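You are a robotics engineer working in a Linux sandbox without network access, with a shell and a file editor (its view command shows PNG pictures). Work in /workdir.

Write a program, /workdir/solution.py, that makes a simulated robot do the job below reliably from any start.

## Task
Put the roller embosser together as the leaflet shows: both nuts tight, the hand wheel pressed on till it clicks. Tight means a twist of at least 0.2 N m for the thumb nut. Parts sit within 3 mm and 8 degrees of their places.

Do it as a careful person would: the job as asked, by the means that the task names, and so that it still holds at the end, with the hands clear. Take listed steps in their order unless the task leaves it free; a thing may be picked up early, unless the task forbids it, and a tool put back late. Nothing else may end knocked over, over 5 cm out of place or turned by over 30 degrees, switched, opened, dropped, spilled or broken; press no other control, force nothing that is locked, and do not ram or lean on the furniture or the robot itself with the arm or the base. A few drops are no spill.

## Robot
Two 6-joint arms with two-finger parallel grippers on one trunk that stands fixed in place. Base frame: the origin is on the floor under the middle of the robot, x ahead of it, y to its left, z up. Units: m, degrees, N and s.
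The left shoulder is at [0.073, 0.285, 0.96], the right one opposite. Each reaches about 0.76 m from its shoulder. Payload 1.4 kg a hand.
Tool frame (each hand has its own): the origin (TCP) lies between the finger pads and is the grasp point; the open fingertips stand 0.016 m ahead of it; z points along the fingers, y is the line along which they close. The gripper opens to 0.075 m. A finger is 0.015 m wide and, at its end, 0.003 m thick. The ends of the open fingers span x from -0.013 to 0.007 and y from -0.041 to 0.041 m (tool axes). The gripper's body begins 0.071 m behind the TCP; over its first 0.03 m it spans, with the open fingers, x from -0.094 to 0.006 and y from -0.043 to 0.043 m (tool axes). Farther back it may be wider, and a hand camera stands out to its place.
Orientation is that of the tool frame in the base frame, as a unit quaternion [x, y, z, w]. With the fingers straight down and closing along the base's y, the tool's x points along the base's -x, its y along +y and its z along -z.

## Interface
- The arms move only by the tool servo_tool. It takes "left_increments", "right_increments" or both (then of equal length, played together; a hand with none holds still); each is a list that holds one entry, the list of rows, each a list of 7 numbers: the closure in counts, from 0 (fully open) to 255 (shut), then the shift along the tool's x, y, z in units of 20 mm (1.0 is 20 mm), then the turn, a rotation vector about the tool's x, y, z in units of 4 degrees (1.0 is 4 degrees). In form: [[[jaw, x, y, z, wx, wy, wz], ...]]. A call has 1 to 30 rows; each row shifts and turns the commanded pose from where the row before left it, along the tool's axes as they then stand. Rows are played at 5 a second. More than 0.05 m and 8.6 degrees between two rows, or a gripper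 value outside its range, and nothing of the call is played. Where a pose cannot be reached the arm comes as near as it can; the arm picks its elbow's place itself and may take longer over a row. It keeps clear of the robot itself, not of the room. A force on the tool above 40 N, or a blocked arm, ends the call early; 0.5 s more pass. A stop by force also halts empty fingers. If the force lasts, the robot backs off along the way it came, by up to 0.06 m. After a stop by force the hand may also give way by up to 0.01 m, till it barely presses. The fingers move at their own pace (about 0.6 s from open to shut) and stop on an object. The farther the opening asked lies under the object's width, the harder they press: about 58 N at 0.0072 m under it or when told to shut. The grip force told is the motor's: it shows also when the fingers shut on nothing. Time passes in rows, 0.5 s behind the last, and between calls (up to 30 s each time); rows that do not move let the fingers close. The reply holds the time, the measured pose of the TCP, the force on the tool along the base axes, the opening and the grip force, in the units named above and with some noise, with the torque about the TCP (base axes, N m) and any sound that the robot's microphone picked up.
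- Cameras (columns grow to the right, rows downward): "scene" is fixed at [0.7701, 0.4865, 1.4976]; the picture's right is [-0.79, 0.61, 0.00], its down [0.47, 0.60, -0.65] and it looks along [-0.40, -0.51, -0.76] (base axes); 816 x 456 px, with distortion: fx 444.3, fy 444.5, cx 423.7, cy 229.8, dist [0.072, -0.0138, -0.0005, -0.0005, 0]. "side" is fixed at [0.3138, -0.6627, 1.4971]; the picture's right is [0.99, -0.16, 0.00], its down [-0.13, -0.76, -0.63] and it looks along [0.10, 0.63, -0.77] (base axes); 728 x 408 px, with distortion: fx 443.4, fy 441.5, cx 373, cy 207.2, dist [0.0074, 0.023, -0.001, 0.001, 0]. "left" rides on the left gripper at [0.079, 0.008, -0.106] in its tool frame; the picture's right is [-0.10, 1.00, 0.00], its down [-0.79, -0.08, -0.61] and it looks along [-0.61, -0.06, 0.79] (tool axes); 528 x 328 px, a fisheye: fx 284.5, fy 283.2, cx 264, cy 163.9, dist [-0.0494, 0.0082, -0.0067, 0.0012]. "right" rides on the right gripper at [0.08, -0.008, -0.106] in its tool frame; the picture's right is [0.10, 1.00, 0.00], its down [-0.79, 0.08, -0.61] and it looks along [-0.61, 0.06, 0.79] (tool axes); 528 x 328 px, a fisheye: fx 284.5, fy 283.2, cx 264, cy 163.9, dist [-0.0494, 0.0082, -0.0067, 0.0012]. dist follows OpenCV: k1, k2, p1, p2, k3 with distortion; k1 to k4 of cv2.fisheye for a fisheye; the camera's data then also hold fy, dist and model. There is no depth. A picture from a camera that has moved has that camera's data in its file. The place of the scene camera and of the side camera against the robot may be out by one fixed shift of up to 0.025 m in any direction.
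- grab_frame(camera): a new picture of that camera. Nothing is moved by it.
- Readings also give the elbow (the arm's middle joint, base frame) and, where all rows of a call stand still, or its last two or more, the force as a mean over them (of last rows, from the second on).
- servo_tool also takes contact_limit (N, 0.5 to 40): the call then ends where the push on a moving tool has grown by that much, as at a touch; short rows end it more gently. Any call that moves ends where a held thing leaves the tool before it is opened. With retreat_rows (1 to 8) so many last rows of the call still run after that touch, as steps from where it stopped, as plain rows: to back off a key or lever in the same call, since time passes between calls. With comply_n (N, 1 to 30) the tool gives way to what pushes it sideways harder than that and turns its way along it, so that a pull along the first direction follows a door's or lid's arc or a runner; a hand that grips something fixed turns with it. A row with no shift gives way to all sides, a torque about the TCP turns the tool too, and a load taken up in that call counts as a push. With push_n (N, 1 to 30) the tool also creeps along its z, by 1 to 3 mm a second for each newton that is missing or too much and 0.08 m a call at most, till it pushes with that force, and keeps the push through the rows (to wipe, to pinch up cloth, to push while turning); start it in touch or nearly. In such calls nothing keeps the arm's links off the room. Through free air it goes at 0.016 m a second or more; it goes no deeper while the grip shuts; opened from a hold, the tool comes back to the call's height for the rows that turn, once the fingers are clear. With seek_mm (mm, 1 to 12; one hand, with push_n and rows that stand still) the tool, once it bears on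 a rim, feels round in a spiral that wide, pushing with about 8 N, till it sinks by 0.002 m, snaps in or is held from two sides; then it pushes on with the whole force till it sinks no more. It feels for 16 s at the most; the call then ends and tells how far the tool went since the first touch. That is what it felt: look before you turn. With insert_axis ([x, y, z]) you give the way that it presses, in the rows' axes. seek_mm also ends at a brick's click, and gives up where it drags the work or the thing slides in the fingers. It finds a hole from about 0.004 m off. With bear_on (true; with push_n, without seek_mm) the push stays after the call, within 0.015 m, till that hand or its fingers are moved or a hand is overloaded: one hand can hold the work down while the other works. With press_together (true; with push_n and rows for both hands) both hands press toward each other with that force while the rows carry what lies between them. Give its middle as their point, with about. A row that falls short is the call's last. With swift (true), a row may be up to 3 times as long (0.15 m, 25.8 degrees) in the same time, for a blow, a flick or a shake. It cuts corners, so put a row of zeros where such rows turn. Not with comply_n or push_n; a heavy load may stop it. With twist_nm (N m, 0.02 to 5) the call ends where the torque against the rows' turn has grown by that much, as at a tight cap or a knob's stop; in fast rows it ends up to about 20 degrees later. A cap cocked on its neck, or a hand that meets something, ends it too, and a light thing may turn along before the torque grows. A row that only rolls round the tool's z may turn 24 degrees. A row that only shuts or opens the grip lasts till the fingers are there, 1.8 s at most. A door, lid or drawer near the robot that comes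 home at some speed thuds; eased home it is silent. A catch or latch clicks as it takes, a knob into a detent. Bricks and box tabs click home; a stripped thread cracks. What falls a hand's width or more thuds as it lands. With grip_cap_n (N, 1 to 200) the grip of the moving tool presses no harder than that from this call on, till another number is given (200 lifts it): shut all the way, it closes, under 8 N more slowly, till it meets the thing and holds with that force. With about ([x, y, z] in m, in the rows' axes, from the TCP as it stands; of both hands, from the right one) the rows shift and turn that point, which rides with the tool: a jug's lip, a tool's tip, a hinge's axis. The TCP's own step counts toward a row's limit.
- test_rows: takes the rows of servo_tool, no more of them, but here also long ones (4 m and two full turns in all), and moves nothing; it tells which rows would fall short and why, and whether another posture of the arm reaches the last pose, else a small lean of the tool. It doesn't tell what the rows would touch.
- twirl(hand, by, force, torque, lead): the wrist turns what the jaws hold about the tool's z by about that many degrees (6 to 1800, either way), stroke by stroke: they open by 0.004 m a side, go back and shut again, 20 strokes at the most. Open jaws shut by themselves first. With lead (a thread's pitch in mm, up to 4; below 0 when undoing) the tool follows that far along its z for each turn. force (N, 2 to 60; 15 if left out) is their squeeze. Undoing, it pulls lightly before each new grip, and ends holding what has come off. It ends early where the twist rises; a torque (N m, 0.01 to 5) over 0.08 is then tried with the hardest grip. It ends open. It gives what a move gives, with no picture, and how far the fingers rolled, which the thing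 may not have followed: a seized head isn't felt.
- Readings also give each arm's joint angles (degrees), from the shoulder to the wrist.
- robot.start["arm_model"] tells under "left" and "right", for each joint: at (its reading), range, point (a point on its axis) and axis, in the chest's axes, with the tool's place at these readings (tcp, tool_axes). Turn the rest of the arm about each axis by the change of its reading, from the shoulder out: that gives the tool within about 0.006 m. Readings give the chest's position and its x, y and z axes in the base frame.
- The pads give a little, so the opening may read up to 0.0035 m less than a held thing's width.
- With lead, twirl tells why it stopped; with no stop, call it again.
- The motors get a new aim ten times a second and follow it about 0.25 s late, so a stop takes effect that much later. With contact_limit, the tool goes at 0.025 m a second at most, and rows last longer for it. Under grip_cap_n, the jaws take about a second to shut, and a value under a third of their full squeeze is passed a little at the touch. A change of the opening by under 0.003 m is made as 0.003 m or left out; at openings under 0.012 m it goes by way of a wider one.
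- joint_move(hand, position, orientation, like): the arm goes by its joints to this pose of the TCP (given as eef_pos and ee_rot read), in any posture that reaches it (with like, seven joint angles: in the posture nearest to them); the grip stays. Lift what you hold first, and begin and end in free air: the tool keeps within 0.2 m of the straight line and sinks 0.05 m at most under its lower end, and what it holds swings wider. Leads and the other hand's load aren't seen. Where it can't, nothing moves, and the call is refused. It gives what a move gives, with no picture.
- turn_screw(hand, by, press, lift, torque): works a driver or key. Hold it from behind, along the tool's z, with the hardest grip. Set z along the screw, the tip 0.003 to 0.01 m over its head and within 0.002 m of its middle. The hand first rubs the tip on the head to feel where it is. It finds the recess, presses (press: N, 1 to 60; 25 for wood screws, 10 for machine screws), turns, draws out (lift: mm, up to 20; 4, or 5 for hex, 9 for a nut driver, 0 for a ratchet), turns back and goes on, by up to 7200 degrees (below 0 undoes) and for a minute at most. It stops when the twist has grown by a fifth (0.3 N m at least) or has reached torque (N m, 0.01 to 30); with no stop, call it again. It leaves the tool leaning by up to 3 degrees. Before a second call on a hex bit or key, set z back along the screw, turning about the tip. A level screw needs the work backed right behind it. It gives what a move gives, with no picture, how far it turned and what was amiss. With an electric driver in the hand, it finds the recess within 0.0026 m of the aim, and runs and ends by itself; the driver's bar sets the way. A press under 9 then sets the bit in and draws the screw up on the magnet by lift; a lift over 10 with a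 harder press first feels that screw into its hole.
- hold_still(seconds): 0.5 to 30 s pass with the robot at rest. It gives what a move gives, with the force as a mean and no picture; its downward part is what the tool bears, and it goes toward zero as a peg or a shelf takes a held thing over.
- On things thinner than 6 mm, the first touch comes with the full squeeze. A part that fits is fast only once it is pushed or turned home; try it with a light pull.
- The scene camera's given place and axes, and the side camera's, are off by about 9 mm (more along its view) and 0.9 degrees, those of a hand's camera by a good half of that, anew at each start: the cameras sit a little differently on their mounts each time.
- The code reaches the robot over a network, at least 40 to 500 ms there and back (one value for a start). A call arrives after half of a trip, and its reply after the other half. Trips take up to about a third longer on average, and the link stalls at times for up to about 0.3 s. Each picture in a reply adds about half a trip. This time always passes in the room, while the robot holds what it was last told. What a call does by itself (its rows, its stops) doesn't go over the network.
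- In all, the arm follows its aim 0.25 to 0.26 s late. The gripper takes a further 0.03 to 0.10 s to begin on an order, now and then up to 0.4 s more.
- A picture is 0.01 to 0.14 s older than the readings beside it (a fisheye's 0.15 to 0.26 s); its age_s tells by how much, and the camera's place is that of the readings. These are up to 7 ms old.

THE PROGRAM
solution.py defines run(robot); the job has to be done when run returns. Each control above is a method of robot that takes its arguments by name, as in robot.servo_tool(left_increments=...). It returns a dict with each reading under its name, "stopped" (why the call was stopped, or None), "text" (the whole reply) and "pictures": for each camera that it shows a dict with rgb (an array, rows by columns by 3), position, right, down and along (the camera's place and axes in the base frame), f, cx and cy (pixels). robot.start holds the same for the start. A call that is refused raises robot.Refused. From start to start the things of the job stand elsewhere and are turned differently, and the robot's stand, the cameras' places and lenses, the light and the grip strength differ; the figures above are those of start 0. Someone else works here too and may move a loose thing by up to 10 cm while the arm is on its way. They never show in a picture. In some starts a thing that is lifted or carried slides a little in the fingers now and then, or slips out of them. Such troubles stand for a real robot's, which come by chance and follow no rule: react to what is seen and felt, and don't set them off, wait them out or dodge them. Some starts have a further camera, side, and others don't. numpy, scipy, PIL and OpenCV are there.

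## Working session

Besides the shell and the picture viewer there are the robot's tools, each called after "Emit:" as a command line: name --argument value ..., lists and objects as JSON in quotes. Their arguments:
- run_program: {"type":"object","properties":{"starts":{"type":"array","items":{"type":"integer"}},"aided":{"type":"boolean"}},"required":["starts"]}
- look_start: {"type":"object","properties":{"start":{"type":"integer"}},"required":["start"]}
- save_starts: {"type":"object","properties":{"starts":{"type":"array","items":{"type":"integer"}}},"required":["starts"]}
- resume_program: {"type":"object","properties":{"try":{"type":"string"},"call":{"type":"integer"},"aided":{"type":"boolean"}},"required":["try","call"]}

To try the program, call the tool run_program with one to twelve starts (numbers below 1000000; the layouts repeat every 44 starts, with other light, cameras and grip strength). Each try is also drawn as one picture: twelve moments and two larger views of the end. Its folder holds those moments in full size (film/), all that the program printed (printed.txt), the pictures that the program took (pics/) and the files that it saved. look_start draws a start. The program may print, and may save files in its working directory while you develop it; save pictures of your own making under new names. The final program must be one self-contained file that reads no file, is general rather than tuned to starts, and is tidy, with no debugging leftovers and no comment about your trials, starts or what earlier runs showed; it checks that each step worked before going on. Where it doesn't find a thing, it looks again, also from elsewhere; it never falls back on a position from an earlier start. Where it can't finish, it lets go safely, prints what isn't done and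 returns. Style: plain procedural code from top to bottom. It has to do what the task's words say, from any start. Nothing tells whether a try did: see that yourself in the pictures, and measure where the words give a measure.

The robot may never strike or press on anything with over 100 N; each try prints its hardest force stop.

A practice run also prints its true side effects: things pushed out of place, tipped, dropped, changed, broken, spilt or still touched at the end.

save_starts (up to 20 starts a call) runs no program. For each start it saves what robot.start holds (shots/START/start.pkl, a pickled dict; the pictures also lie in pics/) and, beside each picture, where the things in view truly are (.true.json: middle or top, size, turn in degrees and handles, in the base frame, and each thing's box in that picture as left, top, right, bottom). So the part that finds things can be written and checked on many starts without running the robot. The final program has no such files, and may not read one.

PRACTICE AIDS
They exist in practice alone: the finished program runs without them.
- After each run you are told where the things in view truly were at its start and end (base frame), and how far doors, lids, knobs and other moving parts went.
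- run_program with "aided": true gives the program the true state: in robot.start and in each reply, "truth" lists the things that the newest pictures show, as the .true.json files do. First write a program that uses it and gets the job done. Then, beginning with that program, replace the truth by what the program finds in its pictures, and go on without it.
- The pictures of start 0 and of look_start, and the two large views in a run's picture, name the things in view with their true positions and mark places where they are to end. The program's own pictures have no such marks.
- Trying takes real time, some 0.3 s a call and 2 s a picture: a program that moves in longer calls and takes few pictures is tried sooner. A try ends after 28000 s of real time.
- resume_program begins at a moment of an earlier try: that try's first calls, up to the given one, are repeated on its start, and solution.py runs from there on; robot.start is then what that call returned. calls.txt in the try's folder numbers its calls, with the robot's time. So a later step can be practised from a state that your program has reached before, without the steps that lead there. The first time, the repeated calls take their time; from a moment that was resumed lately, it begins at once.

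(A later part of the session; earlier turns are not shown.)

```bash
cd /workdir; cat src/h_robot.py src/l_handle.py
```

```text
# ---------------------------------------------------------------- moving the arms

class Trouble(Exception):
    """A step can't be done; the message says why."""


class Slip(Exception):
    """The held part has left the fingers."""


def take_in(cell, reply):
    """Notes the readings of a reply. Returns whether the call ran to its end."""
    cell["reply"] = reply
    cell["clicked"] |= any(sound in reply["text"] for sound in ("snap", "click"))
    for arm in cell["arms"]:
        hand = arm["hand"]
        arm["read"] = pose(Rotation.from_quat(reply[hand + "_ee_rot"]).as_matrix(), reply[hand + "_eef_pos"])
        arm["opening"] = reply[hand + "_grip_width"]
        if arm["held"]:
            arm["held"]["pose"] = tool_now(arm) @ arm["in hand"]
    return not reply.get("stopped")


def tool_now(arm):
    """Where the tool truly is: by the arm's error, and by what the newest picture showed beyond that."""
    return nudged(true_tool(arm, arm["read"]), arm["beyond"])


def reading_for(arm, tool):
    return tool_at(arm, read_joints(arm, nudged(tool, -arm["beyond"])))


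def rows_through(arm, readings):
    steps = [inverse(a) @ b for a, b in zip([arm["aim"]] + readings, readings)]
    jaw = float(np.clip(255 * (1 - arm["asked"] / 0.075), 0, 255))
    return [[jaw] + (step[:3, 3] / 0.02).tolist() + (np.degrees(spin_of(step)) / 4).tolist() for step in steps]


def grips(arm, width):
    """Whether the shut fingers have something of this width between them."""
    return max(width - 4.2 * MM, 0.7 * MM) < arm["opening"] < width + 2 * MM


def play(cell, paths, **options):
    """Commands arms through lists of poses, given as they are to read. Returns whether it ran to the end."""
    limits = (0.7, 25) if options.get("swift") else (0.24, 8.4)
    paths = [(arm, [step for a, b in zip([arm["aim"]] + readings, readings) for step in line(a, b, *limits)]) for arm, readings in paths]
    count = max(len(readings) for _, readings in paths)
    paths = [(arm, list(readings) + [readings[-1]] * (count - len(readings))) for arm, readings in paths]
    for first in range(0, count, 30):
        rows = {arm["hand"] + "_increments": [rows_through(arm, readings[first:first + 30])] for arm, readings in paths}
        finished = take_in(cell, cell["robot"].servo_tool(**rows, **options))
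        for arm, readings in paths:
            arm["aim"] = readings[first:first + 30][-1] if finished else arm["read"]
            if arm["held"] and ("left the tool" in str(cell["reply"]["stopped"]) or not grips(arm, arm["width"])):
                arm["held"] = None
                raise Slip()
        if not finished:
            return False
    return True


def line(start, end, speed=0.1, degrees=6):
    """Poses a row apart on the straight way, at about that speed (m/s) and with at most so many degrees a row."""
    distance, angle = apart(start, end)
    count = int(max(distance / (0.2 * speed), angle / degrees)) + 1
    return [nudged(start, gap(start, end) * (k + 1) / count) for k in range(count)]


def set_opening(cell, arm, opening):
    """Opens or shuts the fingers, and waits till they are there or press on something."""
    arm["asked"] = opening
    for _ in range(3):
        play(cell, [(arm, [arm["aim"]])])
        if abs(arm["opening"] - opening) < 3.5 * MM or arm["opening"] > opening and cell["reply"][arm["hand"] + "_finger_force"] > 20:
            return


def take_view(cell, arm):
    reply = cell["robot"].grab_frame(camera=arm["hand"])
    return make_view(arm, reply["pictures"][arm["hand"]], arm["opening"])


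def make_cell(robot):
    """The robot with its arms, the parts of the kit as far as they are known, and the fixed surroundings."""
    arms = [{"hand": hand, "held": None, "beyond": np.zeros(6), "shunned": []} for hand in ("left", "right")]
    cell = {"robot": robot, "arms": arms, "mat": None, "things": [], "mirages": [], "grasps": {}, "clicked": False}
    take_in(cell, robot.start)
    for arm in arms:
        swing_axis = robot.start["arm_model"][arm["hand"]]["point"][0]
        arm["shoulder"] = np.array([swing_axis[0], swing_axis[1], 0]) + robot.start["chest position"][2] * Z
        arm["error"], arm["error weights"] = usual_error(arm), first_error_weights(arm)
        arm["given mount"] = arm["mount"] = inverse(arm["read"]) @ given_pose(robot.start["pictures"][arm["hand"]])
        arm["aim"], arm["asked"] = arm["read"], arm["opening"]
    cell["blank view"] = {"rgb": robot.start["pictures"]["left"]["rgb"], "lens": robot.start["pictures"]["left"]}
    return cell


def through_joints(arm, waypoints):
    """Poses a row apart while the joints go through these sets of readings, slowly at both ends."""
    waypoints = np.vstack([joints_at(arm, arm["aim"]), waypoints])
    places = np.linspace(0, len(waypoints) - 1, 4 * len(waypoints) + 5)
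    fine = np.transpose([np.interp(places, np.arange(len(waypoints)), joint) for joint in waypoints.T])
    tools = tool_at(arm, fine)
    rows = np.cumsum([0] + [max(distance / 0.044, angle / 7.6, 1e-6) for distance, angle in map(apart, tools[:-1], tools[1:])])
    paces = np.ones(int(rows[-1] + 2.2))
    paces[0] = paces[-1] = 0.4
    marks = np.cumsum(paces) / paces.sum() * rows[-1]
    return list(tool_at(arm, np.transpose([np.interp(marks, rows, joint) for joint in fine.T])))


def needed_lift(cell, arm, tool):
    """By how much the tool has to be raised for it, and what it holds, to pass safely over everything near it."""
    points = gripper_shape(arm["asked"])["points"][::3]
    if arm["held"]:
        points = np.vstack([points, apply(arm["in hand"], arm["held"]["shape"]["points"][::8])])
    points = apply(tool, points)
    on_mat = apply(inverse(cell["mat"]["pose"]), points)
    floor = np.full(len(points), 0.035 if cell["things"] else 0.125)
    before_leaflet = (on_mat[:, 1] > -0.40) & (on_mat[:, 1] < 0.34)
    floor = np.maximum(floor, before_leaflet * np.minimum(2 * (on_mat[:, 0] - 0.158), 0.28))
    floor = np.maximum(floor, (points[:, 0] < 0.172) * (0.88 - cell["mat"]["pose"][2, 3]))
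    for thing in cell["things"]:
        if thing is not arm["held"]:
            corners = thing["shape"]["corners"]
            local = apply(inverse(thing["pose"]), points * (1, 1, 0) + thing["pose"][2, 3] * Z)
            near = np.linalg.norm(local - np.clip(local, corners.min(0), corners.max(0)), axis=1) < 0.035
            floor = np.maximum(floor, near * (apply(thing["pose"], corners)[:, 2].max() - cell["mat"]["pose"][2, 3] + 0.014))
    return max((floor - on_mat[:, 2]).max(), 0.0)


def way_to(cell, arm, tool):
    """Poses a row apart: up as far as needed, over whatever lies between, and down to the tool pose."""
    start, end = joints_at(arm, tool_now(arm)), joints_at(arm, tool)
    tools = tool_at(arm, np.linspace(start, end, int(np.degrees(np.abs(end - start).max()) / 3.5) + 3))
    lifts = np.array([needed_lift(cell, arm, one) for one in tools])
    steps = np.abs(np.subtract.outer(np.arange(len(lifts)), np.arange(len(lifts))))
    lifts = (lifts - 0.012 * np.maximum(steps - 1, 0)).max(1)
    raised = [shift(z=lift) @ tools[0] for lift in np.arange(0.015, lifts[0], 0.015)]
    raised += [shift(z=lift) @ one for lift, one in zip(lifts, tools)]
    raised += [shift(z=lift) @ tool for lift in np.arange(0, lifts[-1] + 1e-6, 0.015)[::-1]]
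    return through_joints(arm, within_limits(arm, np.array(raised)))


def within_limits(arm, tools):
    """The joint readings for these poses; a pose beyond the wrist's range is tipped about the fingertips."""
    highest = JOINT_HIGH[3] - max(joint_errors(arm["error"], np.radians([0, 30, 70, 80, 0, 0]))[3], 0) + np.radians(1)
    for _ in range(6):
        joints = read_joints(arm, tools)
        tips = np.maximum(joints[:, 3] - highest, 0) + np.maximum(JOINT_LOW[2] - np.radians(2) - joints[:, 2], 0) / 2
        tools = np.array([nudged(one, np.r_[0, 0, 0, 0.6 * tip * np.sin(swing), -0.6 * tip * np.cos(swing), 0], apply(one, 0.016 * Z))
                          for one, tip, swing in zip(tools, np.minimum(tips, 0.3), joints[:, 0])])
    return np.clip(read_joints(arm, tools), JOINT_LOW - np.radians(3), JOINT_HIGH + np.radians(3))


def cut_short(arm):
    """Whether the arm is farther from its aim than it trails in free air; the robot drops what it can't reach."""
    distance, angle = apart(arm["aim"], arm["read"])
    return distance > 0.014 or angle > 2.2


def travel(cell, arm, tool, rest=1):
    """Takes the tool to a pose over whatever lies between. Returns whether it got there."""
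    for _ in range(3):
        if cut_short(arm):
            arm["aim"] = arm["read"]
        readings = way_to(cell, arm, tool)
        arm["beyond"] = np.zeros(6)
        if play(cell, [(arm, readings + readings[-1:] * rest)]) and not cut_short(arm):
            return True
    arm["shunned"].append(tool)
    return False


def park_joints(arm, swing=20):
    return np.radians([swing * np.sign(arm["shoulder"][1]), 0, 95, 76, 0, 0])


def park(cell, arm):
    tool = true_tool(arm, tool_at(arm, park_joints(arm)))
    if apart(tool_now(arm), tool)[0] > 0.02:
        travel(cell, arm, tool, 0)


def other_arm(cell, arm):
    return cell["arms"][arm is cell["arms"][0]]


def viewpoint(cell, arm, spot, distance, aside=0, tilt=-10):
    """A tool pose from which the hand's camera sees the spot above the fingers, and what that pose costs."""
    ray = arm["mount"][:3, :3] @ unit(np.array([0, -0.3, 1]))
    headings, tilts = [grid.ravel() for grid in np.meshgrid(np.arange(-90, 91, 15), np.arange(-10, 51, 5))]
    rotations = Rotation.from_euler("ZY", np.c_[headings + heading(spot - arm["shoulder"]), -tilts], degrees=True).as_matrix() @ DOWN
    tools = np.array([pose(rotation, spot - rotation @ (arm["mount"][:3, 3] + distance * ray)) for rotation in rotations])
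    costs = np.abs(tilts - tilt) + 0.4 * np.abs(headings - aside) + 30 * np.maximum(2 - joint_room(arm, tools), 0)
    costs += 3000 * np.maximum(0.16 - np.hypot(*(tools[:, :2, 3] - arm["shoulder"][:2]).T), 0)
    eyes = tools[:, :3, :3] @ arm["mount"][:3, 3] + tools[:, :3, 3]
    costs += 60 * blocked(STAND["shape"]["pieces"], eyes, spot - 0.05 * X)
    best = np.argsort(costs)[:12]
    lifts = np.array([needed_lift(cell, arm, tools[k]) for k in best])
    choice = np.argmin(costs[best] + 500 * lifts)
    return shift(z=lifts[choice]) @ tools[best[choice]], costs[best[choice]]


# ---------------------------------------------------------------- taking a part and setting it down

# A held part's blurred outline makes it seem nearer to the camera by this much.
SEEN_NEARER = 1.1 * MM


def advance(cell, arm, tool, speed=0.08, share=1.0, **options):
    """Moves the command by what lies between the tool and a pose, so that the arm's present lag is made up for."""
    step = share * gap(arm["read"], reading_for(arm, tool))
    return play(cell, [(arm, line(arm["aim"], nudged(arm["aim"], step), speed))], **options)


def settle_at(cell, arm, tool, tolerance=0.8 * MM, tries=3):
    for _ in range(tries):
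        distance, angle = apart(tool_now(arm), tool)
        if distance > tolerance or angle > 0.8:
            advance(cell, arm, tool, share=0.85)


def refit(cell, view, thing):
    """Fits a loose part to a close view. Returns whether it is still about there."""
    kind, guesses, others = thing["kind"], [], [other for other in cell["things"] if other is not thing]
    align(cell, view, thing)
    study_colours(cell, view, thing)
    for look_alike in [np.eye(4)] + [turn(X, 180)] * (kind == "half"):
        guess = make_thing(kind, thing["pose"] @ look_alike, spread_of((3.5 * MM, 3.5 * MM, 1.5 * MM), (1.5, 1.5, 6 if kind in SLIDERS else 1.5)))
        search_thing([view], guess, others)
        settle(cell, [view], guess, others, (4, 3, 2))
        guesses.append(guess)
    if (thing["unsure"] or max(guess["support"] for guess in guesses) < LEAST_SUPPORT[kind] + 0.12) and SHAPES[kind]["radius"] < 0.04:
        turns = [pose(cell["mat"]["pose"][:3, :3]) @ one for one in orientations(kind)]
        guesses += filter(None, [fit_at(cell, [view], [evidence(view, kind)], kind, thing["pose"][:3, 3], turns, others, 0.014)])
    best = max(guesses, key=merit)
    appraise([view], best, others)
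    if kind == "half":
        best["pose"] = with_groove(view, best["pose"], thing["pose"])
    else:
        best["pose"] = min((best["pose"] @ same for same in LOOK_ALIKES[kind]), key=lambda one: apart(one, thing["pose"])[1])
    there = borne_out(best, not thing["unsure"])
    thing.update(pose=best["pose"], support=best["support"], unsure=False)
    return there


def edges_from(cell, arm, tool, thing):
    """The edges of a thing that the hand's camera would show with the tool at this pose."""
    view = dict(cell["blank view"], arm=arm, camera=tool @ arm["mount"], opening=arm["asked"])
    return edges_of(view, thing, *visible_outline(view, thing, cell["things"]))


def go_to_see(cell, arm, thing, ways, earlier=()):
    """Takes the hand to a new side from which its camera shows well where a thing is along these directions."""
    choices = []
    for aside in range(-90, 91, 30):
        for tilt in (10, 30):
            tool, cost = viewpoint(cell, arm, thing["pose"][:3, 3], 0.16 + thing["shape"]["radius"], aside, tilt)
            edges, camera = edges_from(cell, arm, tool, thing), tool @ arm["mount"]
            shown = (edges["length"] @ np.abs(edges["slope"] @ (ways @ camera[:3, :3]).T)).min() * MM
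            repeats = sum(apart(camera, other["camera"])[1] < 25 for other in earlier)
            choices.append((np.log(shown + 1) - 0.01 * cost - 0.002 * apart(tool_now(arm), tool)[1] - 2 * repeats, tool))
    travel(cell, arm, max(choices, key=lambda choice: choice[0])[1])


def grasp_pose(plan):
    """The planned grasp on the part as it is now known."""
    return plan["thing"]["pose"] @ plan["symmetry"] @ plan["grasp"] @ plan["skew"]


def hover_over(cell, plan):
    """Brings the open fingers over the part and looks at it, first from elsewhere if it is hidden from there. Returns whether it is there."""
    arm, thing = plan["arm"], plan["thing"]
    park(cell, other_arm(cell, arm))
    arm["asked"] = max(plan["opening"], 0.04)
    screened = not thing["seat"] and edges_from(cell, arm, hover_pose(grasp_pose(plan)), thing)["length"].sum() < 130
    if screened:
        go_to_see(cell, arm, thing, np.array([X, Y]))
        if not refit(cell, take_view(cell, arm), thing):
            return False
    travel(cell, arm, hover_pose(grasp_pose(plan)))
    if thing["seat"]:
        return look_at_frame(cell, arm)["frame seen"]
    if screened:
        align(cell, take_view(cell, arm))
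    return screened or refit(cell, take_view(cell, arm), thing)


def take(cell, plan):
    """Closes the fingers on the part and lifts it. Returns whether it is in the hand."""
    arm, thing, tool = plan["arm"], plan["thing"], grasp_pose(plan)
    arm["asked"] = plan["opening"]
    advance(cell, arm, tool @ shift(z=-APPROACH))
    settle_at(cell, arm, tool @ shift(z=-APPROACH), 1.2 * MM, 2)
    advance(cell, arm, tool)
    settle_at(cell, arm, tool, 1.2 * MM, 1)
    set_opening(cell, arm, 0.0)
    if not grips(arm, plan["width"]):
        thing.update(unsure=True, misses=thing["misses"] + 1)
        arm["shunned"].append(tool)
        let_go(cell, arm, plan["opening"], -APPROACH * tool[:3, 2])
        return False
    arm["in hand"] = arm["as taken"] = squared_up(inverse(tool_now(arm)) @ thing["pose"] @ plan["symmetry"], inverse(plan["grasp"]))
    arm["way back"] = {"held": tool_now(arm) @ arm["in hand"], "pose": thing["pose"], "rise": 0.0, "opening": plan["opening"]}
    arm["held"], arm["width"] = thing, plan["width"]
    thing.update(seat=None, misses=0)
    advance(cell, arm, shift(z=0.03) @ tool_now(arm))
    return True


def squared_up(in_hand, planned):
    """The pose in the hand that the closing fingers leave: as planned, but for what can slide between flat pads."""
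    return nudged(planned, gap(planned, in_hand) * (1, 0, 1, 0, 1, 0))


def let_go(cell, arm, opening, away):
    """Opens the fingers, draws the hand back so far, and raises it clear of everything."""
    arm["held"] = None
    set_opening(cell, arm, opening)
    back = shift(*away) @ tool_now(arm)
    way = [reading_for(arm, tool) for tool in (back, shift(z=needed_lift(cell, arm, back)) @ back)]
    way = [nudged(arm["aim"], gap(arm["read"], reading)) for reading in way]
    play(cell, [(arm, line(arm["aim"], way[0], 0.06) + line(way[0], way[1], 0.12))])


def move_frame(cell, where):
    """Notes a new pose of the frame, with all that is in it."""
    for thing in cell["things"]:
        if thing["seat"]:
            thing["pose"] = where @ thing["seat"]["pose"]
    cell["frame"]["pose"] = where


def fit_held(cell, view):
    """Fits the pose in the hand of what the hand holds: as it was taken, or slid in the fingers if that fits clearly better."""
    arm = view["arm"]
    tool, guesses = tool_now(arm), []
    others = [thing for thing in cell["things"] if thing is not arm["held"]]
    swivel = 1.2 if arm["held"]["kind"] in SMALL else 4
    for slide in (1, 3.5):
        spread = spread_of(np.array([1.5 * slide, 0.6, 1.2 * slide]) * MM, (1.2, swivel * slide, 1.2), tool[:3, :3])
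        guess = make_thing(arm["held"]["kind"], tool @ arm["in hand"], spread)
        guess["expected"] = tool @ arm["as taken"]
        search_thing([view], guess, others)
        adjust([view], [guess], (4, 3, 3, 2, 2), others)
        guesses.append(guess)
    slid = merit(guesses[1]) > 1.5 * max(merit(guesses[0]), 0) + 15
    best = guesses[1] if slid else guesses[0]
    if best["seen"] > 80:
        arm["in hand"] = inverse(tool) @ shift(*SEEN_NEARER * unit((best["pose"] - view["camera"])[:3, 3])) @ best["pose"]
        arm["as taken"] = arm["in hand"] if slid else arm["as taken"]
    arm["held"].update(pose=tool @ arm["in hand"], support=best["support"], seen=best["seen"])


def set_down(cell, arm, release):
    """Lays the held part down as planned or, if the arm doesn't get there, where it was taken."""
    for release in (release, arm["way back"]):
        thing, end = arm["held"], shift(z=release["rise"]) @ release["held"]
        if travel(cell, arm, shift(z=0.02) @ end @ inverse(arm["in hand"])):
            break
    view = take_view(cell, arm)
    align(cell, view, thing)
    fit_held(cell, view)
    settle_at(cell, arm, shift(z=0.008) @ end @ inverse(arm["in hand"]), 1.5 * MM)
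    advance(cell, arm, shift(z=-2.5 * MM) @ end @ inverse(arm["in hand"]), 0.03)
    let_go(cell, arm, release["opening"], -0.025 * tool_now(arm)[:3, 2])
    thing["pose"], thing["unsure"] = release["pose"], apart(release["pose"], release["held"])[1] > 5


def look_for(cell, thing):
    """Forgets where a part was and looks for it, beginning there."""
    forget(cell, thing)
    search(cell, thing["kind"], thing["pose"][:3, 3] * (1, 1, 0) + cell["mat"]["pose"][2, 3] * Z)


def pick_up(cell, plan):
    """Looks at the part, and takes it if it lies as planned. Returns whether it is in the hand."""
    thing, before = plan["thing"], plan["thing"]["pose"]
    there = hover_over(cell, plan)
    distance, angle = apart(before, thing["pose"])
    if there and distance < 0.008 and angle < 10 and take(cell, plan):
        return True
    if not there or thing["misses"] > 1 and not thing["seat"]:
        cell["mirages"] += [before[:3, 3], thing["pose"][:3, 3]]
        look_for(cell, thing)
    return False


def recover(cell, plan):
    """After a slip: raises the empty hand and looks for the part."""
    let_go(cell, plan["arm"], plan["opening"], 0.02 * Z)
    look_for(cell, plan["thing"])


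def lay_aside(cell, thing, avoid):
    """Moves a part to a free spot that is clear of the things to be avoided."""
    for _ in range(4):
        plan = among(thing, cell["things"]) and plan_aside(cell, thing, avoid)
        try:
            if plan and pick_up(cell, plan):
                set_down(cell, plan["arm"], plan["release"])
                return
        except Slip:
            recover(cell, plan)


def make_room(cell, thing):
    """Moves the nearest loose part, if it may be in the hand's way, to about half the frame's length from this one."""
    points = apply(thing["pose"], thing["shape"]["points"])
    gaps = [(distance_to(other["shape"]["pieces"], apply(inverse(other["pose"]), points)).min(), other)
            for other in loose_parts(cell) if other is not thing]
    for room, other in sorted(gaps, key=lambda pair: pair[0])[:1]:
        if room < 0.06:
            lay_aside(cell, other, [make_thing("frame", shift(*thing["pose"][:3, 3]) @ pose(cell["mat"]["pose"][:3, :3]))])


def look_at_frame(cell, arm):
    """Takes a view and fits the frame, the hand's place and the pose of what it holds. Returns the view."""
    view = take_view(cell, arm)
    frame = make_thing("frame", cell["frame"]["pose"], spread_of((2.5 * MM, 2.5 * MM, 0.01 * MM), (0.01, 0.01, 1)))
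    others = [thing for thing in cell["things"] if thing is not cell["frame"]]
    view["camera"] = tool_now(arm) @ arm["mount"]
    frame = fit_camera(view, [frame], others, (4, 3, 3, 2, 2), 0.38)[0]
    view["frame seen"] = frame["support"] > LEAST_SUPPORT["frame"] or frame["seen"] < 150
    cell["frame"]["support"] = frame["support"]
    if view["frame seen"]:
        move_frame(cell, frame["pose"])
        arm["beyond"] = gap(true_tool(arm, arm["read"]), view["camera"] @ inverse(arm["mount"]))
    view["camera"] = tool_now(arm) @ arm["mount"]
    if arm["held"]:
        fit_held(cell, view)
    return view
```

```bash
cd /workdir; cat src/m_seat.py src/n_check.py src/n_nuts.py
```

```text
# ---------------------------------------------------------------- putting parts into the frame

# How far a nut slides onto its stud before the thread takes it.
NUT_LEAD_IN = 4 * MM
# Where a part is first held and looked at (mm): so far beside its way in, and so far before it would touch.
FIRST_HOVER = {"feed": (0, -15, 15), "wheel": (0, 0, 40)}
# How far short of its place a part may be let go; the others slide home by themselves once they are guided.
MOST_SHORT = {"bridge": 4 * MM, "feed": 4 * MM, "wheel": 6 * MM}
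# Spots at which a part is tried (mm), along and across the camera's line of sight; distances along it are seen less well.
TRIAL_SPOTS = [(0, 0), (1.5, 0), (-1.3, 0), (3, 0), (0.7, 1.3), (0.7, -1.3), (-2.7, 0), (0.4, 0),
               (2.2, 1.3), (2.2, -1.3), (4.4, 0), (-0.8, 1.3), (-0.8, -1.3), (0.7, 2.6), (0.7, -2.6), (1, 0)]


def guide_axes(kind):
    """Two directions across the way on which a part goes in, and the direction that it comes from, in the frame's axes."""
    return np.transpose([Y, Z, X]) if kind == "wheel" else np.eye(3)


def tool_for(cell, arm, place, rise, aside=(0, 0)):
    """The tool pose that has the held part so far off a place given in the frame's own axes."""
    return cell["frame"]["pose"] @ shift(*guide_axes(arm["held"]["kind"]) @ np.r_[aside, rise]) @ place @ inverse(arm["in hand"])


def offset_now(cell, arm, place):
    """From a place in the frame to the held part, along its guide axes."""
    return (apply(inverse(cell["frame"]["pose"]), arm["held"]["pose"][:3, 3]) - place[:3, 3]) @ guide_axes(arm["held"]["kind"])


def steer(cell, arm, place, shifts, speed=0.04):
    """Takes the command through these shifts along the held part's guide axes. Returns the part's offset after that."""
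    axes = cell["frame"]["pose"][:3, :3] @ guide_axes(arm["held"]["kind"])
    aims = [arm["aim"]] + [shift(*axes @ one) @ arm["aim"] for one in shifts]
    play(cell, [(arm, [step for a, b in zip(aims, aims[1:]) for step in line(a, b, speed)])])
    return offset_now(cell, arm, place)


def ring(radius):
    """Shifts that go once round and back to the middle."""
    return [radius * spin(angle * Z) @ X for angle in np.arange(7) * np.pi / 3] + [np.zeros(3)]


def enter(cell, arm, place, entry, aside):
    """Lowers the held part in small steps, keeping it in line, and feels round where it rests. Returns the rise that it gets to."""
    offsets = [offset_now(cell, arm, place)]
    while offsets[-1][2] > entry - 2 * MM and len(offsets) < 14:
        offsets.append(steer(cell, arm, place, [np.r_[0.6 * (aside - offsets[-1][:2]), -3.5 * MM]]))
        span = 2 if offsets[-1][2] < entry + 4 * MM else 4
        if len(offsets) > span and offsets[-1 - span][2] - offsets[-1][2] < 2 * MM:
            break
    for radius in (4 * MM, 6 * MM):
        if offsets[-1][2] > entry - 2 * MM:
            offsets.append(steer(cell, arm, place, ring(radius)))
    return offsets[-1][2]


def slide_down(cell, arm, place, goal, lean=0.0):
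    """Slides the guided part down to a rise, leaning so far along the first guide axis. Returns the rise that it gets to."""
    level = rise = offset_now(cell, arm, place)[2]
    lowest, stalls = goal - (4 if goal > 1.5 * MM else 6) * MM, 0
    while rise > goal + 1.5 * MM and stalls < (2 if rise < goal + 8 * MM else 4):
        step, before = np.array([lean, 0, max(level - 18 * MM, rise - 20 * MM, lowest) - level]), rise
        level, lean = level + step[2], 0.0
        rise = steer(cell, arm, place, [step + aside for aside in ring(stalls * 2.5 * MM)] if stalls else [step], 0.045)[2]
        stalls += before - rise < 1.5 * MM or level <= lowest
    return rise


def slip_past_collar(cell, arm, place, goal):
    """A bearing may land on the collar of the roller under it: then it drags the roller inward and comes down again."""
    outward, rise = np.sign(place[0, 3]) * X, offset_now(cell, arm, place)[2]
    for attempt in range(3):
        if rise > goal + 3.5 * MM or rise > 3.3 * MM and attempt == 0:
            dragging = [-4 * Z, -4 * Z - 13 * outward, 13 * Z - 4 * outward, 13 * Z + 2 * outward, np.zeros(3)]
            rise = steer(cell, arm, place, np.array(dragging) * MM)[2]
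    return rise


def entry_rise(kind, place):
    """The rise over its place at which a part comes level with the top of the posts or pins, or with the end of the stub."""
    if kind == "wheel":
        return 14 * MM
    top = {"bridge": STUD_TOP, "nut": STUD_TOP, "feed": FEED_PIN_TOP}.get(kind, POST_TOP) * MM
    return top - (place[2, 3] - COLLAR if kind in ROLLERS else apply(place, SHAPES[kind]["corners"])[:, 2].min())


def near_hole(arm):
    """The held feed plate's hole that is next to the fingers, in the plate's own axes."""
    return FEED_X * MM * np.sign(inverse(arm["in hand"])[0, 3]) * X


def tipped(arm, place, degrees):
    """The feed plate's place, turned about its near hole so that the far end is up."""
    return place @ nudged(np.eye(4), np.r_[0, 0, 0, np.radians(degrees) * np.cross(Z, unit(near_hole(arm)))], near_hole(arm))


def swing_onto_pin(cell, arm, place):
    """With the feed plate's near hole on its pin, lowers the far end and swings it to and fro over the other pin."""
    levelling = gap(arm["held"]["pose"], cell["frame"]["pose"] @ tipped(arm, place, -1))[3:]
    pivot = apply(arm["aim"] @ arm["in hand"], near_hole(arm))
    aims = [arm["aim"]] + [nudged(arm["aim"], np.r_[-7 * MM * Z, levelling + np.radians(swing) * Z], pivot) for swing in (0, 3, -3, 2, 0)]
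    play(cell, [(arm, [step for a, b in zip(aims, aims[1:]) for step in line(a, b, 0.03, 1.2)])])


def line_up(cell, arm, place, rise, aside=(0, 0)):
    """Brings the held part to rest over its place, looking again after each long correction. Returns whether the frame is there."""
    for _ in range(3):
        if not look_at_frame(cell, arm)["frame seen"]:
            return False
        distance, angle = apart(tool_now(arm), tool_for(cell, arm, place, rise, aside))
        settle_at(cell, arm, tool_for(cell, arm, place, rise, aside), 1.2 * MM, 2)
        if distance < 0.015 and angle < 3:
            break
    return True


def bring_home(cell, arm, place, entry, goal):
    """Takes a part that seems to have found its way in down to a rise. Returns whether it got far enough to be let go."""
    kind = arm["held"]["kind"]
    over_roller = kind == "double" or kind == "half" and place[2, 3] > 0.05
    far_enough = MOST_SHORT.get(kind, max(goal + 3.5 * MM, entry - 8 * MM))
    if kind == "feed":
        swing_onto_pin(cell, arm, place)
    if slide_down(cell, arm, place, goal, 3 * MM * np.sign(place[0, 3]) * over_roller) < far_enough and over_roller:
        slip_past_collar(cell, arm, place, goal)
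    if kind == "wheel":
        look_at_frame(cell, arm)
    return offset_now(cell, arm, place)[2] < far_enough


def feel_way_in(cell, arm, place, entry, goal):
    """Tries the held part at its place and at spots round it, till it is guided and goes home. Returns whether it did."""
    kind, rim = arm["held"]["kind"], entry
    entering = tipped(arm, place, 3) if kind == "feed" else place
    sight = unit((arm["held"]["pose"] - tool_now(arm) @ arm["mount"])[:3, 3] @ cell["frame"]["pose"][:3, :3] @ guide_axes(kind)[:, :2])
    for along, across in TRIAL_SPOTS:
        aside = (along * sight + across * sight[::-1] * (-1, 1)) * MM
        if not line_up(cell, arm, entering, rim + 7 * MM, aside):
            break
        rise = enter(cell, arm, entering, rim, aside)
        if rise < rim - 2 * MM and bring_home(cell, arm, place, entry, goal):
            return True
        rim = max(entry, min(rise, entry + 3 * MM))
        settle_at(cell, arm, tool_for(cell, arm, entering, rim + 11 * MM), 4 * MM, 2)
        if kind == "nut" and offset_now(cell, arm, place)[2] < rise + 2.5 * MM:
            # It doesn't come up under a light pull, so the thread has taken it.
            steer(cell, arm, place, [-0.015 * Z])
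            return True
    return False


def put_in(cell, plan, seat_pose):
    """Puts the held part into its place and lets it go. Returns whether it did."""
    arm, kind = plan["arm"], plan["thing"]["kind"]
    place = seat_pose @ plan["release"]["symmetry"]
    entry, hover = entry_rise(kind, place), np.array(FIRST_HOVER.get(kind, (0, 0, 15))) * MM
    travel(cell, arm, tool_for(cell, arm, place, entry + hover[2], hover[:2]))
    if kind in ROLLERS:
        if not line_up(cell, arm, place, entry + 5 * MM):
            return False
        entry = COLLAR - 2 * MM
        advance(cell, arm, tool_for(cell, arm, place, entry + 14 * MM), 0.05)
    if not feel_way_in(cell, arm, place, entry, {"nut": entry - NUT_LEAD_IN, "wheel": 2 * MM}.get(kind, plan["release"]["rise"])):
        arm["shunned"].append(tool_now(arm))
        return False
    let_go(cell, arm, plan["release"]["opening"], 0.02 * Z)
    return True


# ---------------------------------------------------------------- checking that a part sits

# In the frame, brass mirrors the pink round it.
COLOURS_IN_FRAME = dict(COLOURS, half=((0.6, -1.1, -0.6), (0.3, 0.3, 0.6)))
# How far (mm) before their places a nut and the hand wheel stand till they are screwed or pressed home.
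STARTED_RISES = {"nut": (6, 7.3), "wheel": (0.5, 2, 3.5, 5)}


def side_view(cell, arm, thing, earlier):
    """A slanting view of a part in the frame, from a new side that shows well how far in it is."""
    go_to_see(cell, arm, thing, guide_axes(thing["kind"]).T[2:] @ cell["frame"]["pose"][:3, :3].T, earlier)
    return look_at_frame(cell, arm)


def stuck_poses(kind, place, least):
    """Poses in the frame in which a part may have stuck on its way in: level or, if it is long, with one end up."""
    rises = np.arange(least + 3.2 * MM, entry_rise(kind, place) + 4 * MM, 2.5 * MM)
    found = [shift(*rise * guide_axes(kind)[:, 2]) @ place for rise in rises]
    if SHAPES[kind]["radius"] > 0.04:
        span = 2 * (FEED_X if kind == "feed" else SLOT_X) * MM
        found += [shift(z=rise / 2) @ place @ turn(Y, side * np.degrees(rise / span)) for rise in rises[1:] for side in (-1, 1)]
    return found


def colour_share(views, thing, others):
    """The share of a part's visible surface that has its own colour rather than that of the frame or the mat."""
    shares = [[0.0]]
    for view in views:
        points = apply(thing["pose"], thing["shape"]["skin"])
        pixels = project(view["lens"], apply(inverse(view["camera"]), points))
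        facing = (thing["shape"]["normals"] @ thing["pose"][:3, :3].T * unit(view["camera"][:3, 3] - points)).sum(1) > 0.3
        shown = facing & in_picture(view, pixels) & ~hidden(view, points + 0.5 * MM * unit(view["camera"][:3, 3] - points), others + [thing])
        features = sample(colour_features(view), pixels)[shown]
        rivals = 0.3 + bell(features, *COLOURS["mat"]) + bell(features, *COLOURS["frame"])
        shares.append(bell(features, *COLOURS_IN_FRAME[thing["kind"]]) > rivals)
    return np.concatenate(shares).mean()


def fit_in_frame(cell, views, thing, poses):
    """The part's best fit close to one of these poses in the frame, marked with whether the views bear it out."""
    kind, others = thing["kind"], [other for other in cell["things"] if other is not thing]
    spread = spread_of((2 * MM if kind in ROLLERS else 0.6 * MM, 0.6 * MM, 0.5 * MM), 0.8, cell["frame"]["pose"][:3, :3])
    guesses = [make_thing(kind, cell["frame"]["pose"] @ where, spread) for where in poses]
    for guess in guesses:
        adjust(views, [guess], (3, 2, 2), others)
    best = max(guesses, key=lambda guess: guess["support"])
    coloured = colour_share(views, best, others) > 0.5
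    best["there"] = best["support"] > 0.17 and coloured or best["support"] > 0.26 and kind not in SLIDERS
    return best


def sits(cell, arm, thing, place, started=False):
    """Whether a part is in its place, or just started on its stud or stub. If it isn't, notes where it is stuck, or looks for it."""
    kind, views = thing["kind"], []
    rises = np.array(STARTED_RISES[kind] if started else (0, 1.3)) * MM
    thing["seat"], thing["pose"] = place, cell["frame"]["pose"] @ place["pose"]
    for lead in (0.06, 0.04, 0.0):
        views.append(side_view(cell, arm, thing, views))
        seated = fit_in_frame(cell, views, thing, [shift(*rise * guide_axes(kind)[:, 2]) @ place["pose"] for rise in rises])
        stuck = fit_in_frame(cell, views, thing, stuck_poses(kind, place["pose"], rises[-1]))
        if seated["there"] and (seated["support"] > stuck["support"] + lead or not stuck["there"]):
            return True
    if stuck["there"]:
        thing["seat"], thing["pose"] = {"pose": inverse(cell["frame"]["pose"]) @ stuck["pose"], "stuck": True}, stuck["pose"]
    else:
        look_for(cell, thing)
    return False


# ---------------------------------------------------------------- running the thumb nuts down

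NUT_OPEN, NUT_HELD, NUT_LOST = 0.043, 0.0215, 0.0222
# A nut goes down a millimetre a turn, and takes about six turns.
NUT_TRAVEL = 6 * MM


def longest_run(good):
    """Start and length of the longest row of true values."""
    edges = np.flatnonzero(np.diff(np.r_[0, good, 0]))
    starts, lengths = edges[::2], edges[1::2] - edges[::2]
    return (starts[lengths.argmax()], lengths.max()) if len(starts) else (0, 0)


def stroke_for(arm, middle):
    """Tool poses 5 degrees apart, clockwise, on the longest turn that the arm can give a nut whose middle is there."""
    best, headings = [], np.arange(0, -720, -5)
    for tilt in (0, 10, -10, 20, -20, 30, -30):
        leaning = turn(Y, tilt) @ pose(DOWN) @ shift(0.08 * MM * tilt, 0, -14.5 * MM)
        grasp = shift(z=-MM - apply(leaning, FINGER_POINTS[:5])[:, 2].min()) @ leaning
        tools = np.array([shift(*middle) @ turn(Z, angle) @ grasp for angle in headings])
        start, length = longest_run(joint_room(arm, tools) > 4)
        if min(length, 37) > len(best) + 4:
            best = list(tools[start + max(length - 37, 0) // 2:][:min(length, 37)])
    return best


def twist_lag(arm):
    """By how many degrees the hand trails a clockwise command; the wrist gives a degree for about 0.115 N m."""
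    return np.degrees(gap(arm["aim"], arm["read"])[5])


def tighten(cell, arm, most):
    """Turns the nut on with the hardest grip till it takes about 0.4 N m, by so many degrees at most. Returns whether it did."""
    set_opening(cell, arm, 0.0)
    start = arm["read"]
    for _ in range(20):
        aim = nudged(arm["aim"], np.r_[np.zeros(5), np.radians(twist_lag(arm) - 7)], apply(arm["aim"], 0.012 * Z))
        if apart(start, aim)[1] > most or not play(cell, [(arm, [aim] * 2)]) or arm["opening"] < 0.018:
            return False
        if twist_lag(arm) > 3.3 and cell["reply"][arm["hand"] + "_wrist_torque"][2] > 0.38:
            return True
    return False


def run_down(cell, arm, nut, tools):
    """Turns the nut stroke by stroke, quickly for the first five turns, and tightens it. Returns whether it got tight."""
    settle_at(cell, arm, grip_height(nut) @ tools[0], 1.2 * MM)
    stroke = [reading_for(arm, tool) for tool in tools]
    lead, strain, snug = (arm["aim"] - stroke[0])[:3, 3], np.zeros(3), False
    for _ in range(10 * 72 // len(stroke)):
        aims = [shift(*lead + strain * k / len(stroke)) @ reading for k, reading in enumerate(stroke)]
        if snug:
            settle_at(cell, arm, tools[0], 2 * MM, 2)
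            if tighten(cell, arm, min(5 * len(stroke), 85)):
                return True
        else:
            arm["asked"] = NUT_HELD
            play(cell, [(arm, [arm["aim"]] + aims[::-4 if nut["turns"] < 5.1 else -2][::-1])], swift=True, twist_nm=0.15)
            if arm["opening"] < NUT_LOST:
                return False
        snug = not snug and (bool(cell["reply"]["stopped"]) or twist_lag(arm) > 2)
        strain += 0.5 * gap(arm["aim"], arm["read"])[:3] * (1, 1, 0)
        here = np.argmin([apart(arm["aim"], aim)[1] for aim in aims])
        nut["turns"] += here / 72
        arm["asked"] = NUT_OPEN
        play(cell, [(arm, [arm["aim"]] * 2 + aims[:here + 1:4][::-1])], swift=True)
        lead += 0.5 * gap(arm["read"], grip_height(nut) @ stroke[0])[:3]
    return False


def grip_height(nut):
    """The fingers take a nut higher up while it is still high on its stud."""
    return shift(z=0.5 * max(NUT_TRAVEL - nut["turns"] * MM, 0))


def screw_down(cell, nut):
    """Brings a hand over a nut on its stud and screws it down. Returns the arm, and whether the nut got tight."""
    middle = (cell["frame"]["pose"] @ nut["seat"]["pose"])[:3, 3]
    arm, tools = max(((arm, stroke_for(arm, middle)) for arm in cell["arms"]),
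                     key=lambda choice: len(choice[1]) - 20 * np.linalg.norm(middle - choice[0]["shoulder"]))
    if len(tools) < 14:
        raise Trouble("a thumb nut is out of reach")
    park(cell, other_arm(cell, arm))
    arm["asked"] = NUT_OPEN
    travel(cell, arm, shift(z=0.022) @ tools[0])
    look_at_frame(cell, arm)
    tools = [shift(*((cell["frame"]["pose"] @ nut["seat"]["pose"])[:3, 3] - middle)) @ tool for tool in tools]
    tight = run_down(cell, arm, nut, tools)
    let_go(cell, arm, NUT_OPEN, 0.02 * Z)
    return arm, tight
```

```bash
cd /workdir; cat src/o_wheel.py src/p_build.py src/d_parts.py
```

```text
# ---------------------------------------------------------------- pressing the hand wheel home

CLAMP_OPEN = 0.066
CLAMP_BACK = shift(z=-0.022)


def clamp_poses():
    """Tool poses in the frame that have one fingertip behind the post and the other on the face of the hand wheel."""
    found = []
    for tilt, y, z in ((24, 34, 37), (31, 31.5, 42), (40, 29, 43)):
        along = -spin(np.radians(-tilt) * X) @ Z
        found.append(pose(np.transpose([np.cross(-X, along), -X, along]), np.array([92.5, y, z]) * MM - 0.016 * along))
    return np.array(found)


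def clamp_costs(cell, where):
    """For each arm and clamping pose, what it costs with the frame at that pose."""
    tools = where @ clamp_poses()
    crowded = [needed_rise(tool @ CLAMP_BACK, CLAMP_OPEN, [STAND], Z, 4 * MM) > 0 for tool in tools]
    return reach_costs(cell, tools) + np.where(crowded, np.inf, 0)


def press_wheel(cell, attempt):
    """Squeezes the hand wheel onto its stub, against the post, in another way at each attempt. Returns whether it has clicked home."""
    costs = clamp_costs(cell, cell["frame"]["pose"])
    if not np.isfinite(costs.min()):
        raise Trouble("the hand wheel can't be reached for pressing")
    side, choice = np.unravel_index(np.argsort(costs, None)[attempt % (costs < costs.min() + 25).sum()], costs.shape)
    arm, clamp = cell["arms"][side], shift(y=-0.4 * attempt * MM) @ clamp_poses()[choice]
    park(cell, other_arm(cell, arm))
    arm["asked"] = CLAMP_OPEN
    travel(cell, arm, cell["frame"]["pose"] @ shift(z=0.06) @ clamp @ CLAMP_BACK)
    look_at_frame(cell, arm)
    tool = cell["frame"]["pose"] @ clamp
    settle_at(cell, arm, shift(z=0.05) @ tool @ CLAMP_BACK, 1.5 * MM, 2)
    settle_at(cell, arm, tool @ CLAMP_BACK, 1.5 * MM, 2)
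    advance(cell, arm, tool, 0.04)
    settle_at(cell, arm, tool, 1.5 * MM, 2)
    set_opening(cell, arm, 0.0)
    if not cell["clicked"]:
        rocking = [nudged(arm["aim"], np.r_[np.zeros(3), np.radians(degrees) * Z], apply(arm["aim"], 0.012 * Z)) for degrees in (2, 4, 0, -2, -4, 0)]
        play(cell, [(arm, rocking)])
    let_go(cell, arm, CLAMP_OPEN, tool[:3, :3] @ CLAMP_BACK[:3, 3])
    return cell["clicked"]


# ---------------------------------------------------------------- the assembly, step by step

def candidates(cell, kind):
    """The parts of a kind that may go in next: one that is stuck on its way in, or else the loose ones."""
    things = [thing for thing in cell["things"] if thing["kind"] == kind]
    return [thing for thing in things if thing["seat"] and "stuck" in thing["seat"]] or [thing for thing in things if not thing["seat"]]


def next_move(cell, place):
    """The next move that brings a part nearer to this place. Where there is none, looks again, makes room and sets the frame right."""
    for attempt in range(6):
        if not candidates(cell, place["kind"]):
            search(cell, place["kind"])
        things = candidates(cell, place["kind"])
        if not things:
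            raise Trouble("no " + place["name"] + " was found")
        plan = plan_move(cell, things, cell["frame"]["pose"] @ place["pose"])
        if plan:
            return plan
        if attempt == 3:
            bring_frame(cell)
        elif attempt < 5:
            (look_for if attempt in (0, 2) else make_room)(cell, things[0])
    raise Trouble("the " + place["name"] + " can't be taken where it lies")


def make_move(cell, plan, place):
    """Takes the part, and lays it down anew or puts it in. Returns whether it may now be in its place."""
    arm, thing = plan["arm"], plan["thing"]
    try:
        if not pick_up(cell, plan):
            return bool(thing["seat"])
        if plan["final"] and put_in(cell, plan, place["pose"]):
            return True
        set_down(cell, arm, arm["way back"] if plan["final"] else plan["release"])
    except Slip:
        let_go(cell, arm, plan["opening"], 0.02 * Z)
        if np.linalg.norm((thing["pose"] - cell["frame"]["pose"] @ place["pose"])[:2, 3]) < 0.03:
            return True
        look_for(cell, thing)
        return False
    if plan["final"]:
        find_frame(cell)
        bring_frame(cell)
    return False


def make_tight(cell, arm, nut, place):
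    """Screws a nut down till it is tight and seen to be down. Returns False if it is not on its stud."""
    if not sits(cell, arm, nut, place, True):
        return False
    nut["turns"] = 0.0
    for _ in range(6):
        arm, tight = screw_down(cell, nut)
        if sits(cell, arm, nut, place) and tight:
            return True
        if not among(nut, cell["things"]):
            return False
        nut["seat"] = place
    raise Trouble("a thumb nut did not get tight")


def make_click(cell, arm, wheel, place):
    """Presses the hand wheel till it is heard to click. Returns False if it is not on its stub."""
    wheel["seat"], wheel["pose"] = place, cell["frame"]["pose"] @ place["pose"]
    for attempt in range(8):
        if attempt in (2, 5) and not sits(cell, arm, wheel, place, True):
            return False
        if cell["clicked"] or press_wheel(cell, attempt):
            return True
    raise Trouble("the hand wheel did not click home")


def fit_part(cell, place):
    """Brings a part to its place in the frame and makes sure of it there, beginning anew after a mishap."""
    make_sure = {"nut": make_tight, "wheel": make_click}.get(place["kind"], sits)
    for arm in cell["arms"]:
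        arm["shunned"] = []
    for _ in range(16):
        plan, cell["clicked"] = next_move(cell, place), False
        if make_move(cell, plan, place) and make_sure(cell, plan["arm"], plan["thing"], place):
            return
    raise Trouble("the " + place["name"] + " did not go in")


def clear_hands(cell):
    """Lays down what a hand still holds, and takes both hands away from the work."""
    for arm in cell["arms"]:
        try:
            if arm["held"]:
                set_down(cell, arm, arm["way back"])
        except Slip:
            let_go(cell, arm, arm["way back"]["opening"], 0.02 * Z)
        park(cell, arm)


def run(robot):
    cell, done = make_cell(robot), 0
    try:
        survey(cell)
        bring_frame(cell)
        for place in SEATS:
            fit_part(cell, place)
            done += 1
    except (Trouble, robot.Refused) as trouble:
        print("Stopped:", trouble)
        print("Not done:", ", ".join(place["name"] for place in SEATS[done:]))
    if cell["mat"]:
        clear_hands(cell)


# ---------------------------------------------------------------- the parts of the kit and the gripper (mm)

AXIS_Y, SLOT_X, STUD_Y = 17.5, 80.0, 21.0
BASE_TOP, SILL, POST_TOP, STUD_TOP, PIN_TOP = 12.3, 24.0, 95.0, 111.4, 104.0
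FEED_X, FEED_Y, FEED_TOP, FEED_PIN_TOP = 58.0, -34.5, 48.0, 56.5
BASE_HALF = np.array([94, 62.5]) * MM
ROLLERS, COLLAR = ("rubber", "flower"), 7 * MM
MAT_HALF, MAT_RIM, MAT_THICKNESS = np.array([150.0, 380.0]), 6.0, 9.0


def frame_shape():
    """The origin is under the middle of the base; x runs toward the hand wheel, y away from the feed plate."""
    boxes, rods = [(-94, 94, -62, 62.5, 0, BASE_TOP)], []
    for s in (-1, 1):
        boxes.append((s * 73.8, s * 86.2, AXIS_Y - 11.3, AXIS_Y + 11.3, BASE_TOP, SILL))
        boxes.append((s * 52, s * 64, FEED_Y - 11.8, FEED_Y + 11.8, BASE_TOP, FEED_TOP))
        rods.append((2, (s * FEED_X, FEED_Y, FEED_TOP), FEED_PIN_TOP - FEED_TOP, 1.9))
        for t in (-1, 1):
            boxes.append((s * 73.8, s * 86.2, AXIS_Y + t * 11.3, AXIS_Y + t * 30.1, BASE_TOP, POST_TOP))
            top, radius = (STUD_TOP, 2.8) if s == t else (PIN_TOP, 2.2)
            rods.append((2, (s * SLOT_X, AXIS_Y + t * STUD_Y, POST_TOP), top - POST_TOP, radius))
    return make_shape(boxes, rods, step=2)


def slider_shape(height, upper_groove, lower_groove):
    boxes = [(-9.5, 9.5, -5.5, 5.5, lower_groove - height / 2, height / 2 - upper_groove)]
    for t in (-1, 1):
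        boxes.append((-9.5, 9.5, t * 5.5, t * 11, -height / 2, height / 2))
        boxes += [(s * 6.5, s * 9.5, t * 11, t * 16, -height / 2, height / 2) for s in (-1, 1)]
    return make_shape(boxes)


def roller_shape(with_stub):
    rods = [(0, (-92, 0, 0), 189 if with_stub else 184, 4.9), (0, (-49.5, 0, 0), 99, 15),
            (0, (-70, 0, 0), 4.5, 7), (0, (65.5, 0, 0), 4.5, 7)]
    return make_shape([], rods + [(0, (97, 0, 0), 14, 3.8)] * with_stub, step=1.5)


SHAPES = {
    "frame": frame_shape(),
    "half": slider_shape(14, 5, 0),
    "double": slider_shape(30, 5, 5),
    "pad": slider_shape(12, 0, 0),
    "rubber": roller_shape(True),
    "flower": roller_shape(False),
    "bridge": make_shape([(-68, 68, -12, 12, -3, 3), (68, 92, -30, 30, -3, 3), (-68, -92, -30, 30, -3, 3)], [],
                         [(2, (s * SLOT_X, t * STUD_Y, z), 3.2) for s in (-1, 1) for t in (-1, 1) for z in (-3, 3)], 1.5),
    "feed": make_shape([(-66, 66, -22, 22, -5.5, -1.5), (47, 50, -22, 22, -1.5, 5.5), (-47, -50, -22, 22, -1.5, 5.5)], [],
                       [(2, (s * FEED_X, 0, z), 2.7) for s in (-1, 1) for z in (-5.5, -1.5)], 1.5),
    "nut": make_shape([], [(2, (0, 0, -5), 10, 13)], [(2, (0, 0, z), 2.8) for z in (-5, 5)]),
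    "wheel": make_shape([], [(0, (-7, 0, 0), 14, 24)], [(0, (x, 0, 0), 4) for x in (-7, 7)]),
    "mat": make_shape([np.r_[np.outer(MAT_HALF - MAT_RIM, (-1, 1)).ravel(), -0.6, 0]], step=5),
    "ground": make_shape([(-900, 900, -900, 900, -99, -MAT_THICKNESS), np.r_[np.outer(MAT_HALF, (-1, 1)).ravel(), -99, 0]], step=300),
    "rests": make_shape([(50, 112, y - 5, y + 5, 0, 8) for y in (180, 320)] + [(84, 128, y - 5, y + 5, 0, 8) for y in (-320, -220)]
                        + [(x - 3, x + 3, 215, 285, 0, 5) for x in (-111, -77, -32, 2)]
                        + [(x - 3, x + 3, -205, -175, 0, 8) for x in (6, 46)], step=3),
    "rim": make_shape([np.r_[np.outer(MAT_HALF, (-1, 1)).ravel(), -MAT_THICKNESS, -3.5]], step=15),
    "stand": make_shape([(-100, 163, -450, 450, 700, 863)], step=150),
    "leaflet": make_shape([(0, 310, -380, 320, -100, 0)], step=15),
}
# The leaflet's easel stands somewhere behind this slope.
LEAFLET_ON_MAT = shift(168 * MM, 0, -MAT_THICKNESS * MM) @ turn(Y, -63)
COUNTS = {"frame": 1, "bridge": 1, "rubber": 1, "flower": 1, "feed": 1, "wheel": 1, "pad": 2, "half": 4, "double": 2, "nut": 2}

# Cross sections of a finger: z, the x of its back edge, its thickness. Its front lies at x = 6.
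FINGER = np.array([(16, -4.7, 2.6), (8, -13.2, 4.2), (-12, -29.8, 8.0), (-26, -45, 14.0), (-42, -94, 20.7), (-57, -94, 23)])
FINGER_CORNERS = [np.array([(x, y, z) for z, back, thickness in pair for x in (6, back) for y in (0, thickness)]) * MM
                  for pair in (FINGER[[0, 1, 2]], FINGER[[2, 3]], FINGER[[3, 4, 5]])]
FINGER_PIECES = [hull_planes(corners) for corners in FINGER_CORNERS]
GRIPPER_BODY = make_shape([(-96, 8, -48, 48, -100, -56), (-74, -14, -30, 30, -200, -100),
                           (-14, 70, -12, 12, -114, -100), (66, 98, -22, 22, -124, -92)], step=20)


def finger_ridges():
    """Points along the four long edges of a finger and across its tip."""
    z = np.r_[16:-12:-2, -12:-58:-3]
    back, thickness = [np.interp(-z, -FINGER[:, 0], FINGER[:, k]) for k in (1, 2)]
    ridges = [np.c_[x, y, z] for x in (np.full(len(z), 6), back) for y in (np.zeros(len(z)), thickness)]
    return np.vstack(ridges + [[(x, y, 16) for x in (-2, 0.6, 3.3) for y in (0, 2.6)]]) * MM


FINGER_RIDGES = finger_ridges()


def gripper_shape(opening):
    """Convex pieces and edge points of the gripper in the tool's frame."""
    moved = [planes - np.outer(planes[:, 1], (0, 0, 0, opening / 2)) for planes in FINGER_PIECES]
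    points = FINGER_RIDGES + opening / 2 * Y
    return {"pieces": moved + [planes * (1, -1, 1, 1) for planes in moved] + GRIPPER_BODY["pieces"],
            "points": np.vstack([points, points * (1, -1, 1), GRIPPER_BODY["points"], GRIPPER_BODY["corners"]])}


def finger_edges(opening):
    """Points and tangents on the outline that the fingers show to their own camera."""
    outer = np.array([(6, 0, 16), (6, 2.6, 16), (6, 8.0, -12), (6, 19.8, -40)])
    inner = np.array([(-4.7, 0, 16), (-13.2, 0, 8), (-26.5, 0.4, -8), (-36, 0.9, -20)])
    points, tangents = [], []
    for line in (outer, inner) if opening > 0.03 else (outer,):
        for a, b in zip(line[:-1], line[1:]):
            places = spaced(0, np.linalg.norm(b - a), 0.8)
            points.append((a + places[:, None] * unit(b - a)) * MM + opening / 2 * Y)
            tangents.append(np.tile(unit(b - a), (len(places), 1)))
    points, tangents = np.vstack(points), np.vstack(tangents)
    return np.vstack([points, points * (1, -1, 1)]), np.vstack([tangents, tangents * (1, -1, 1)])
```

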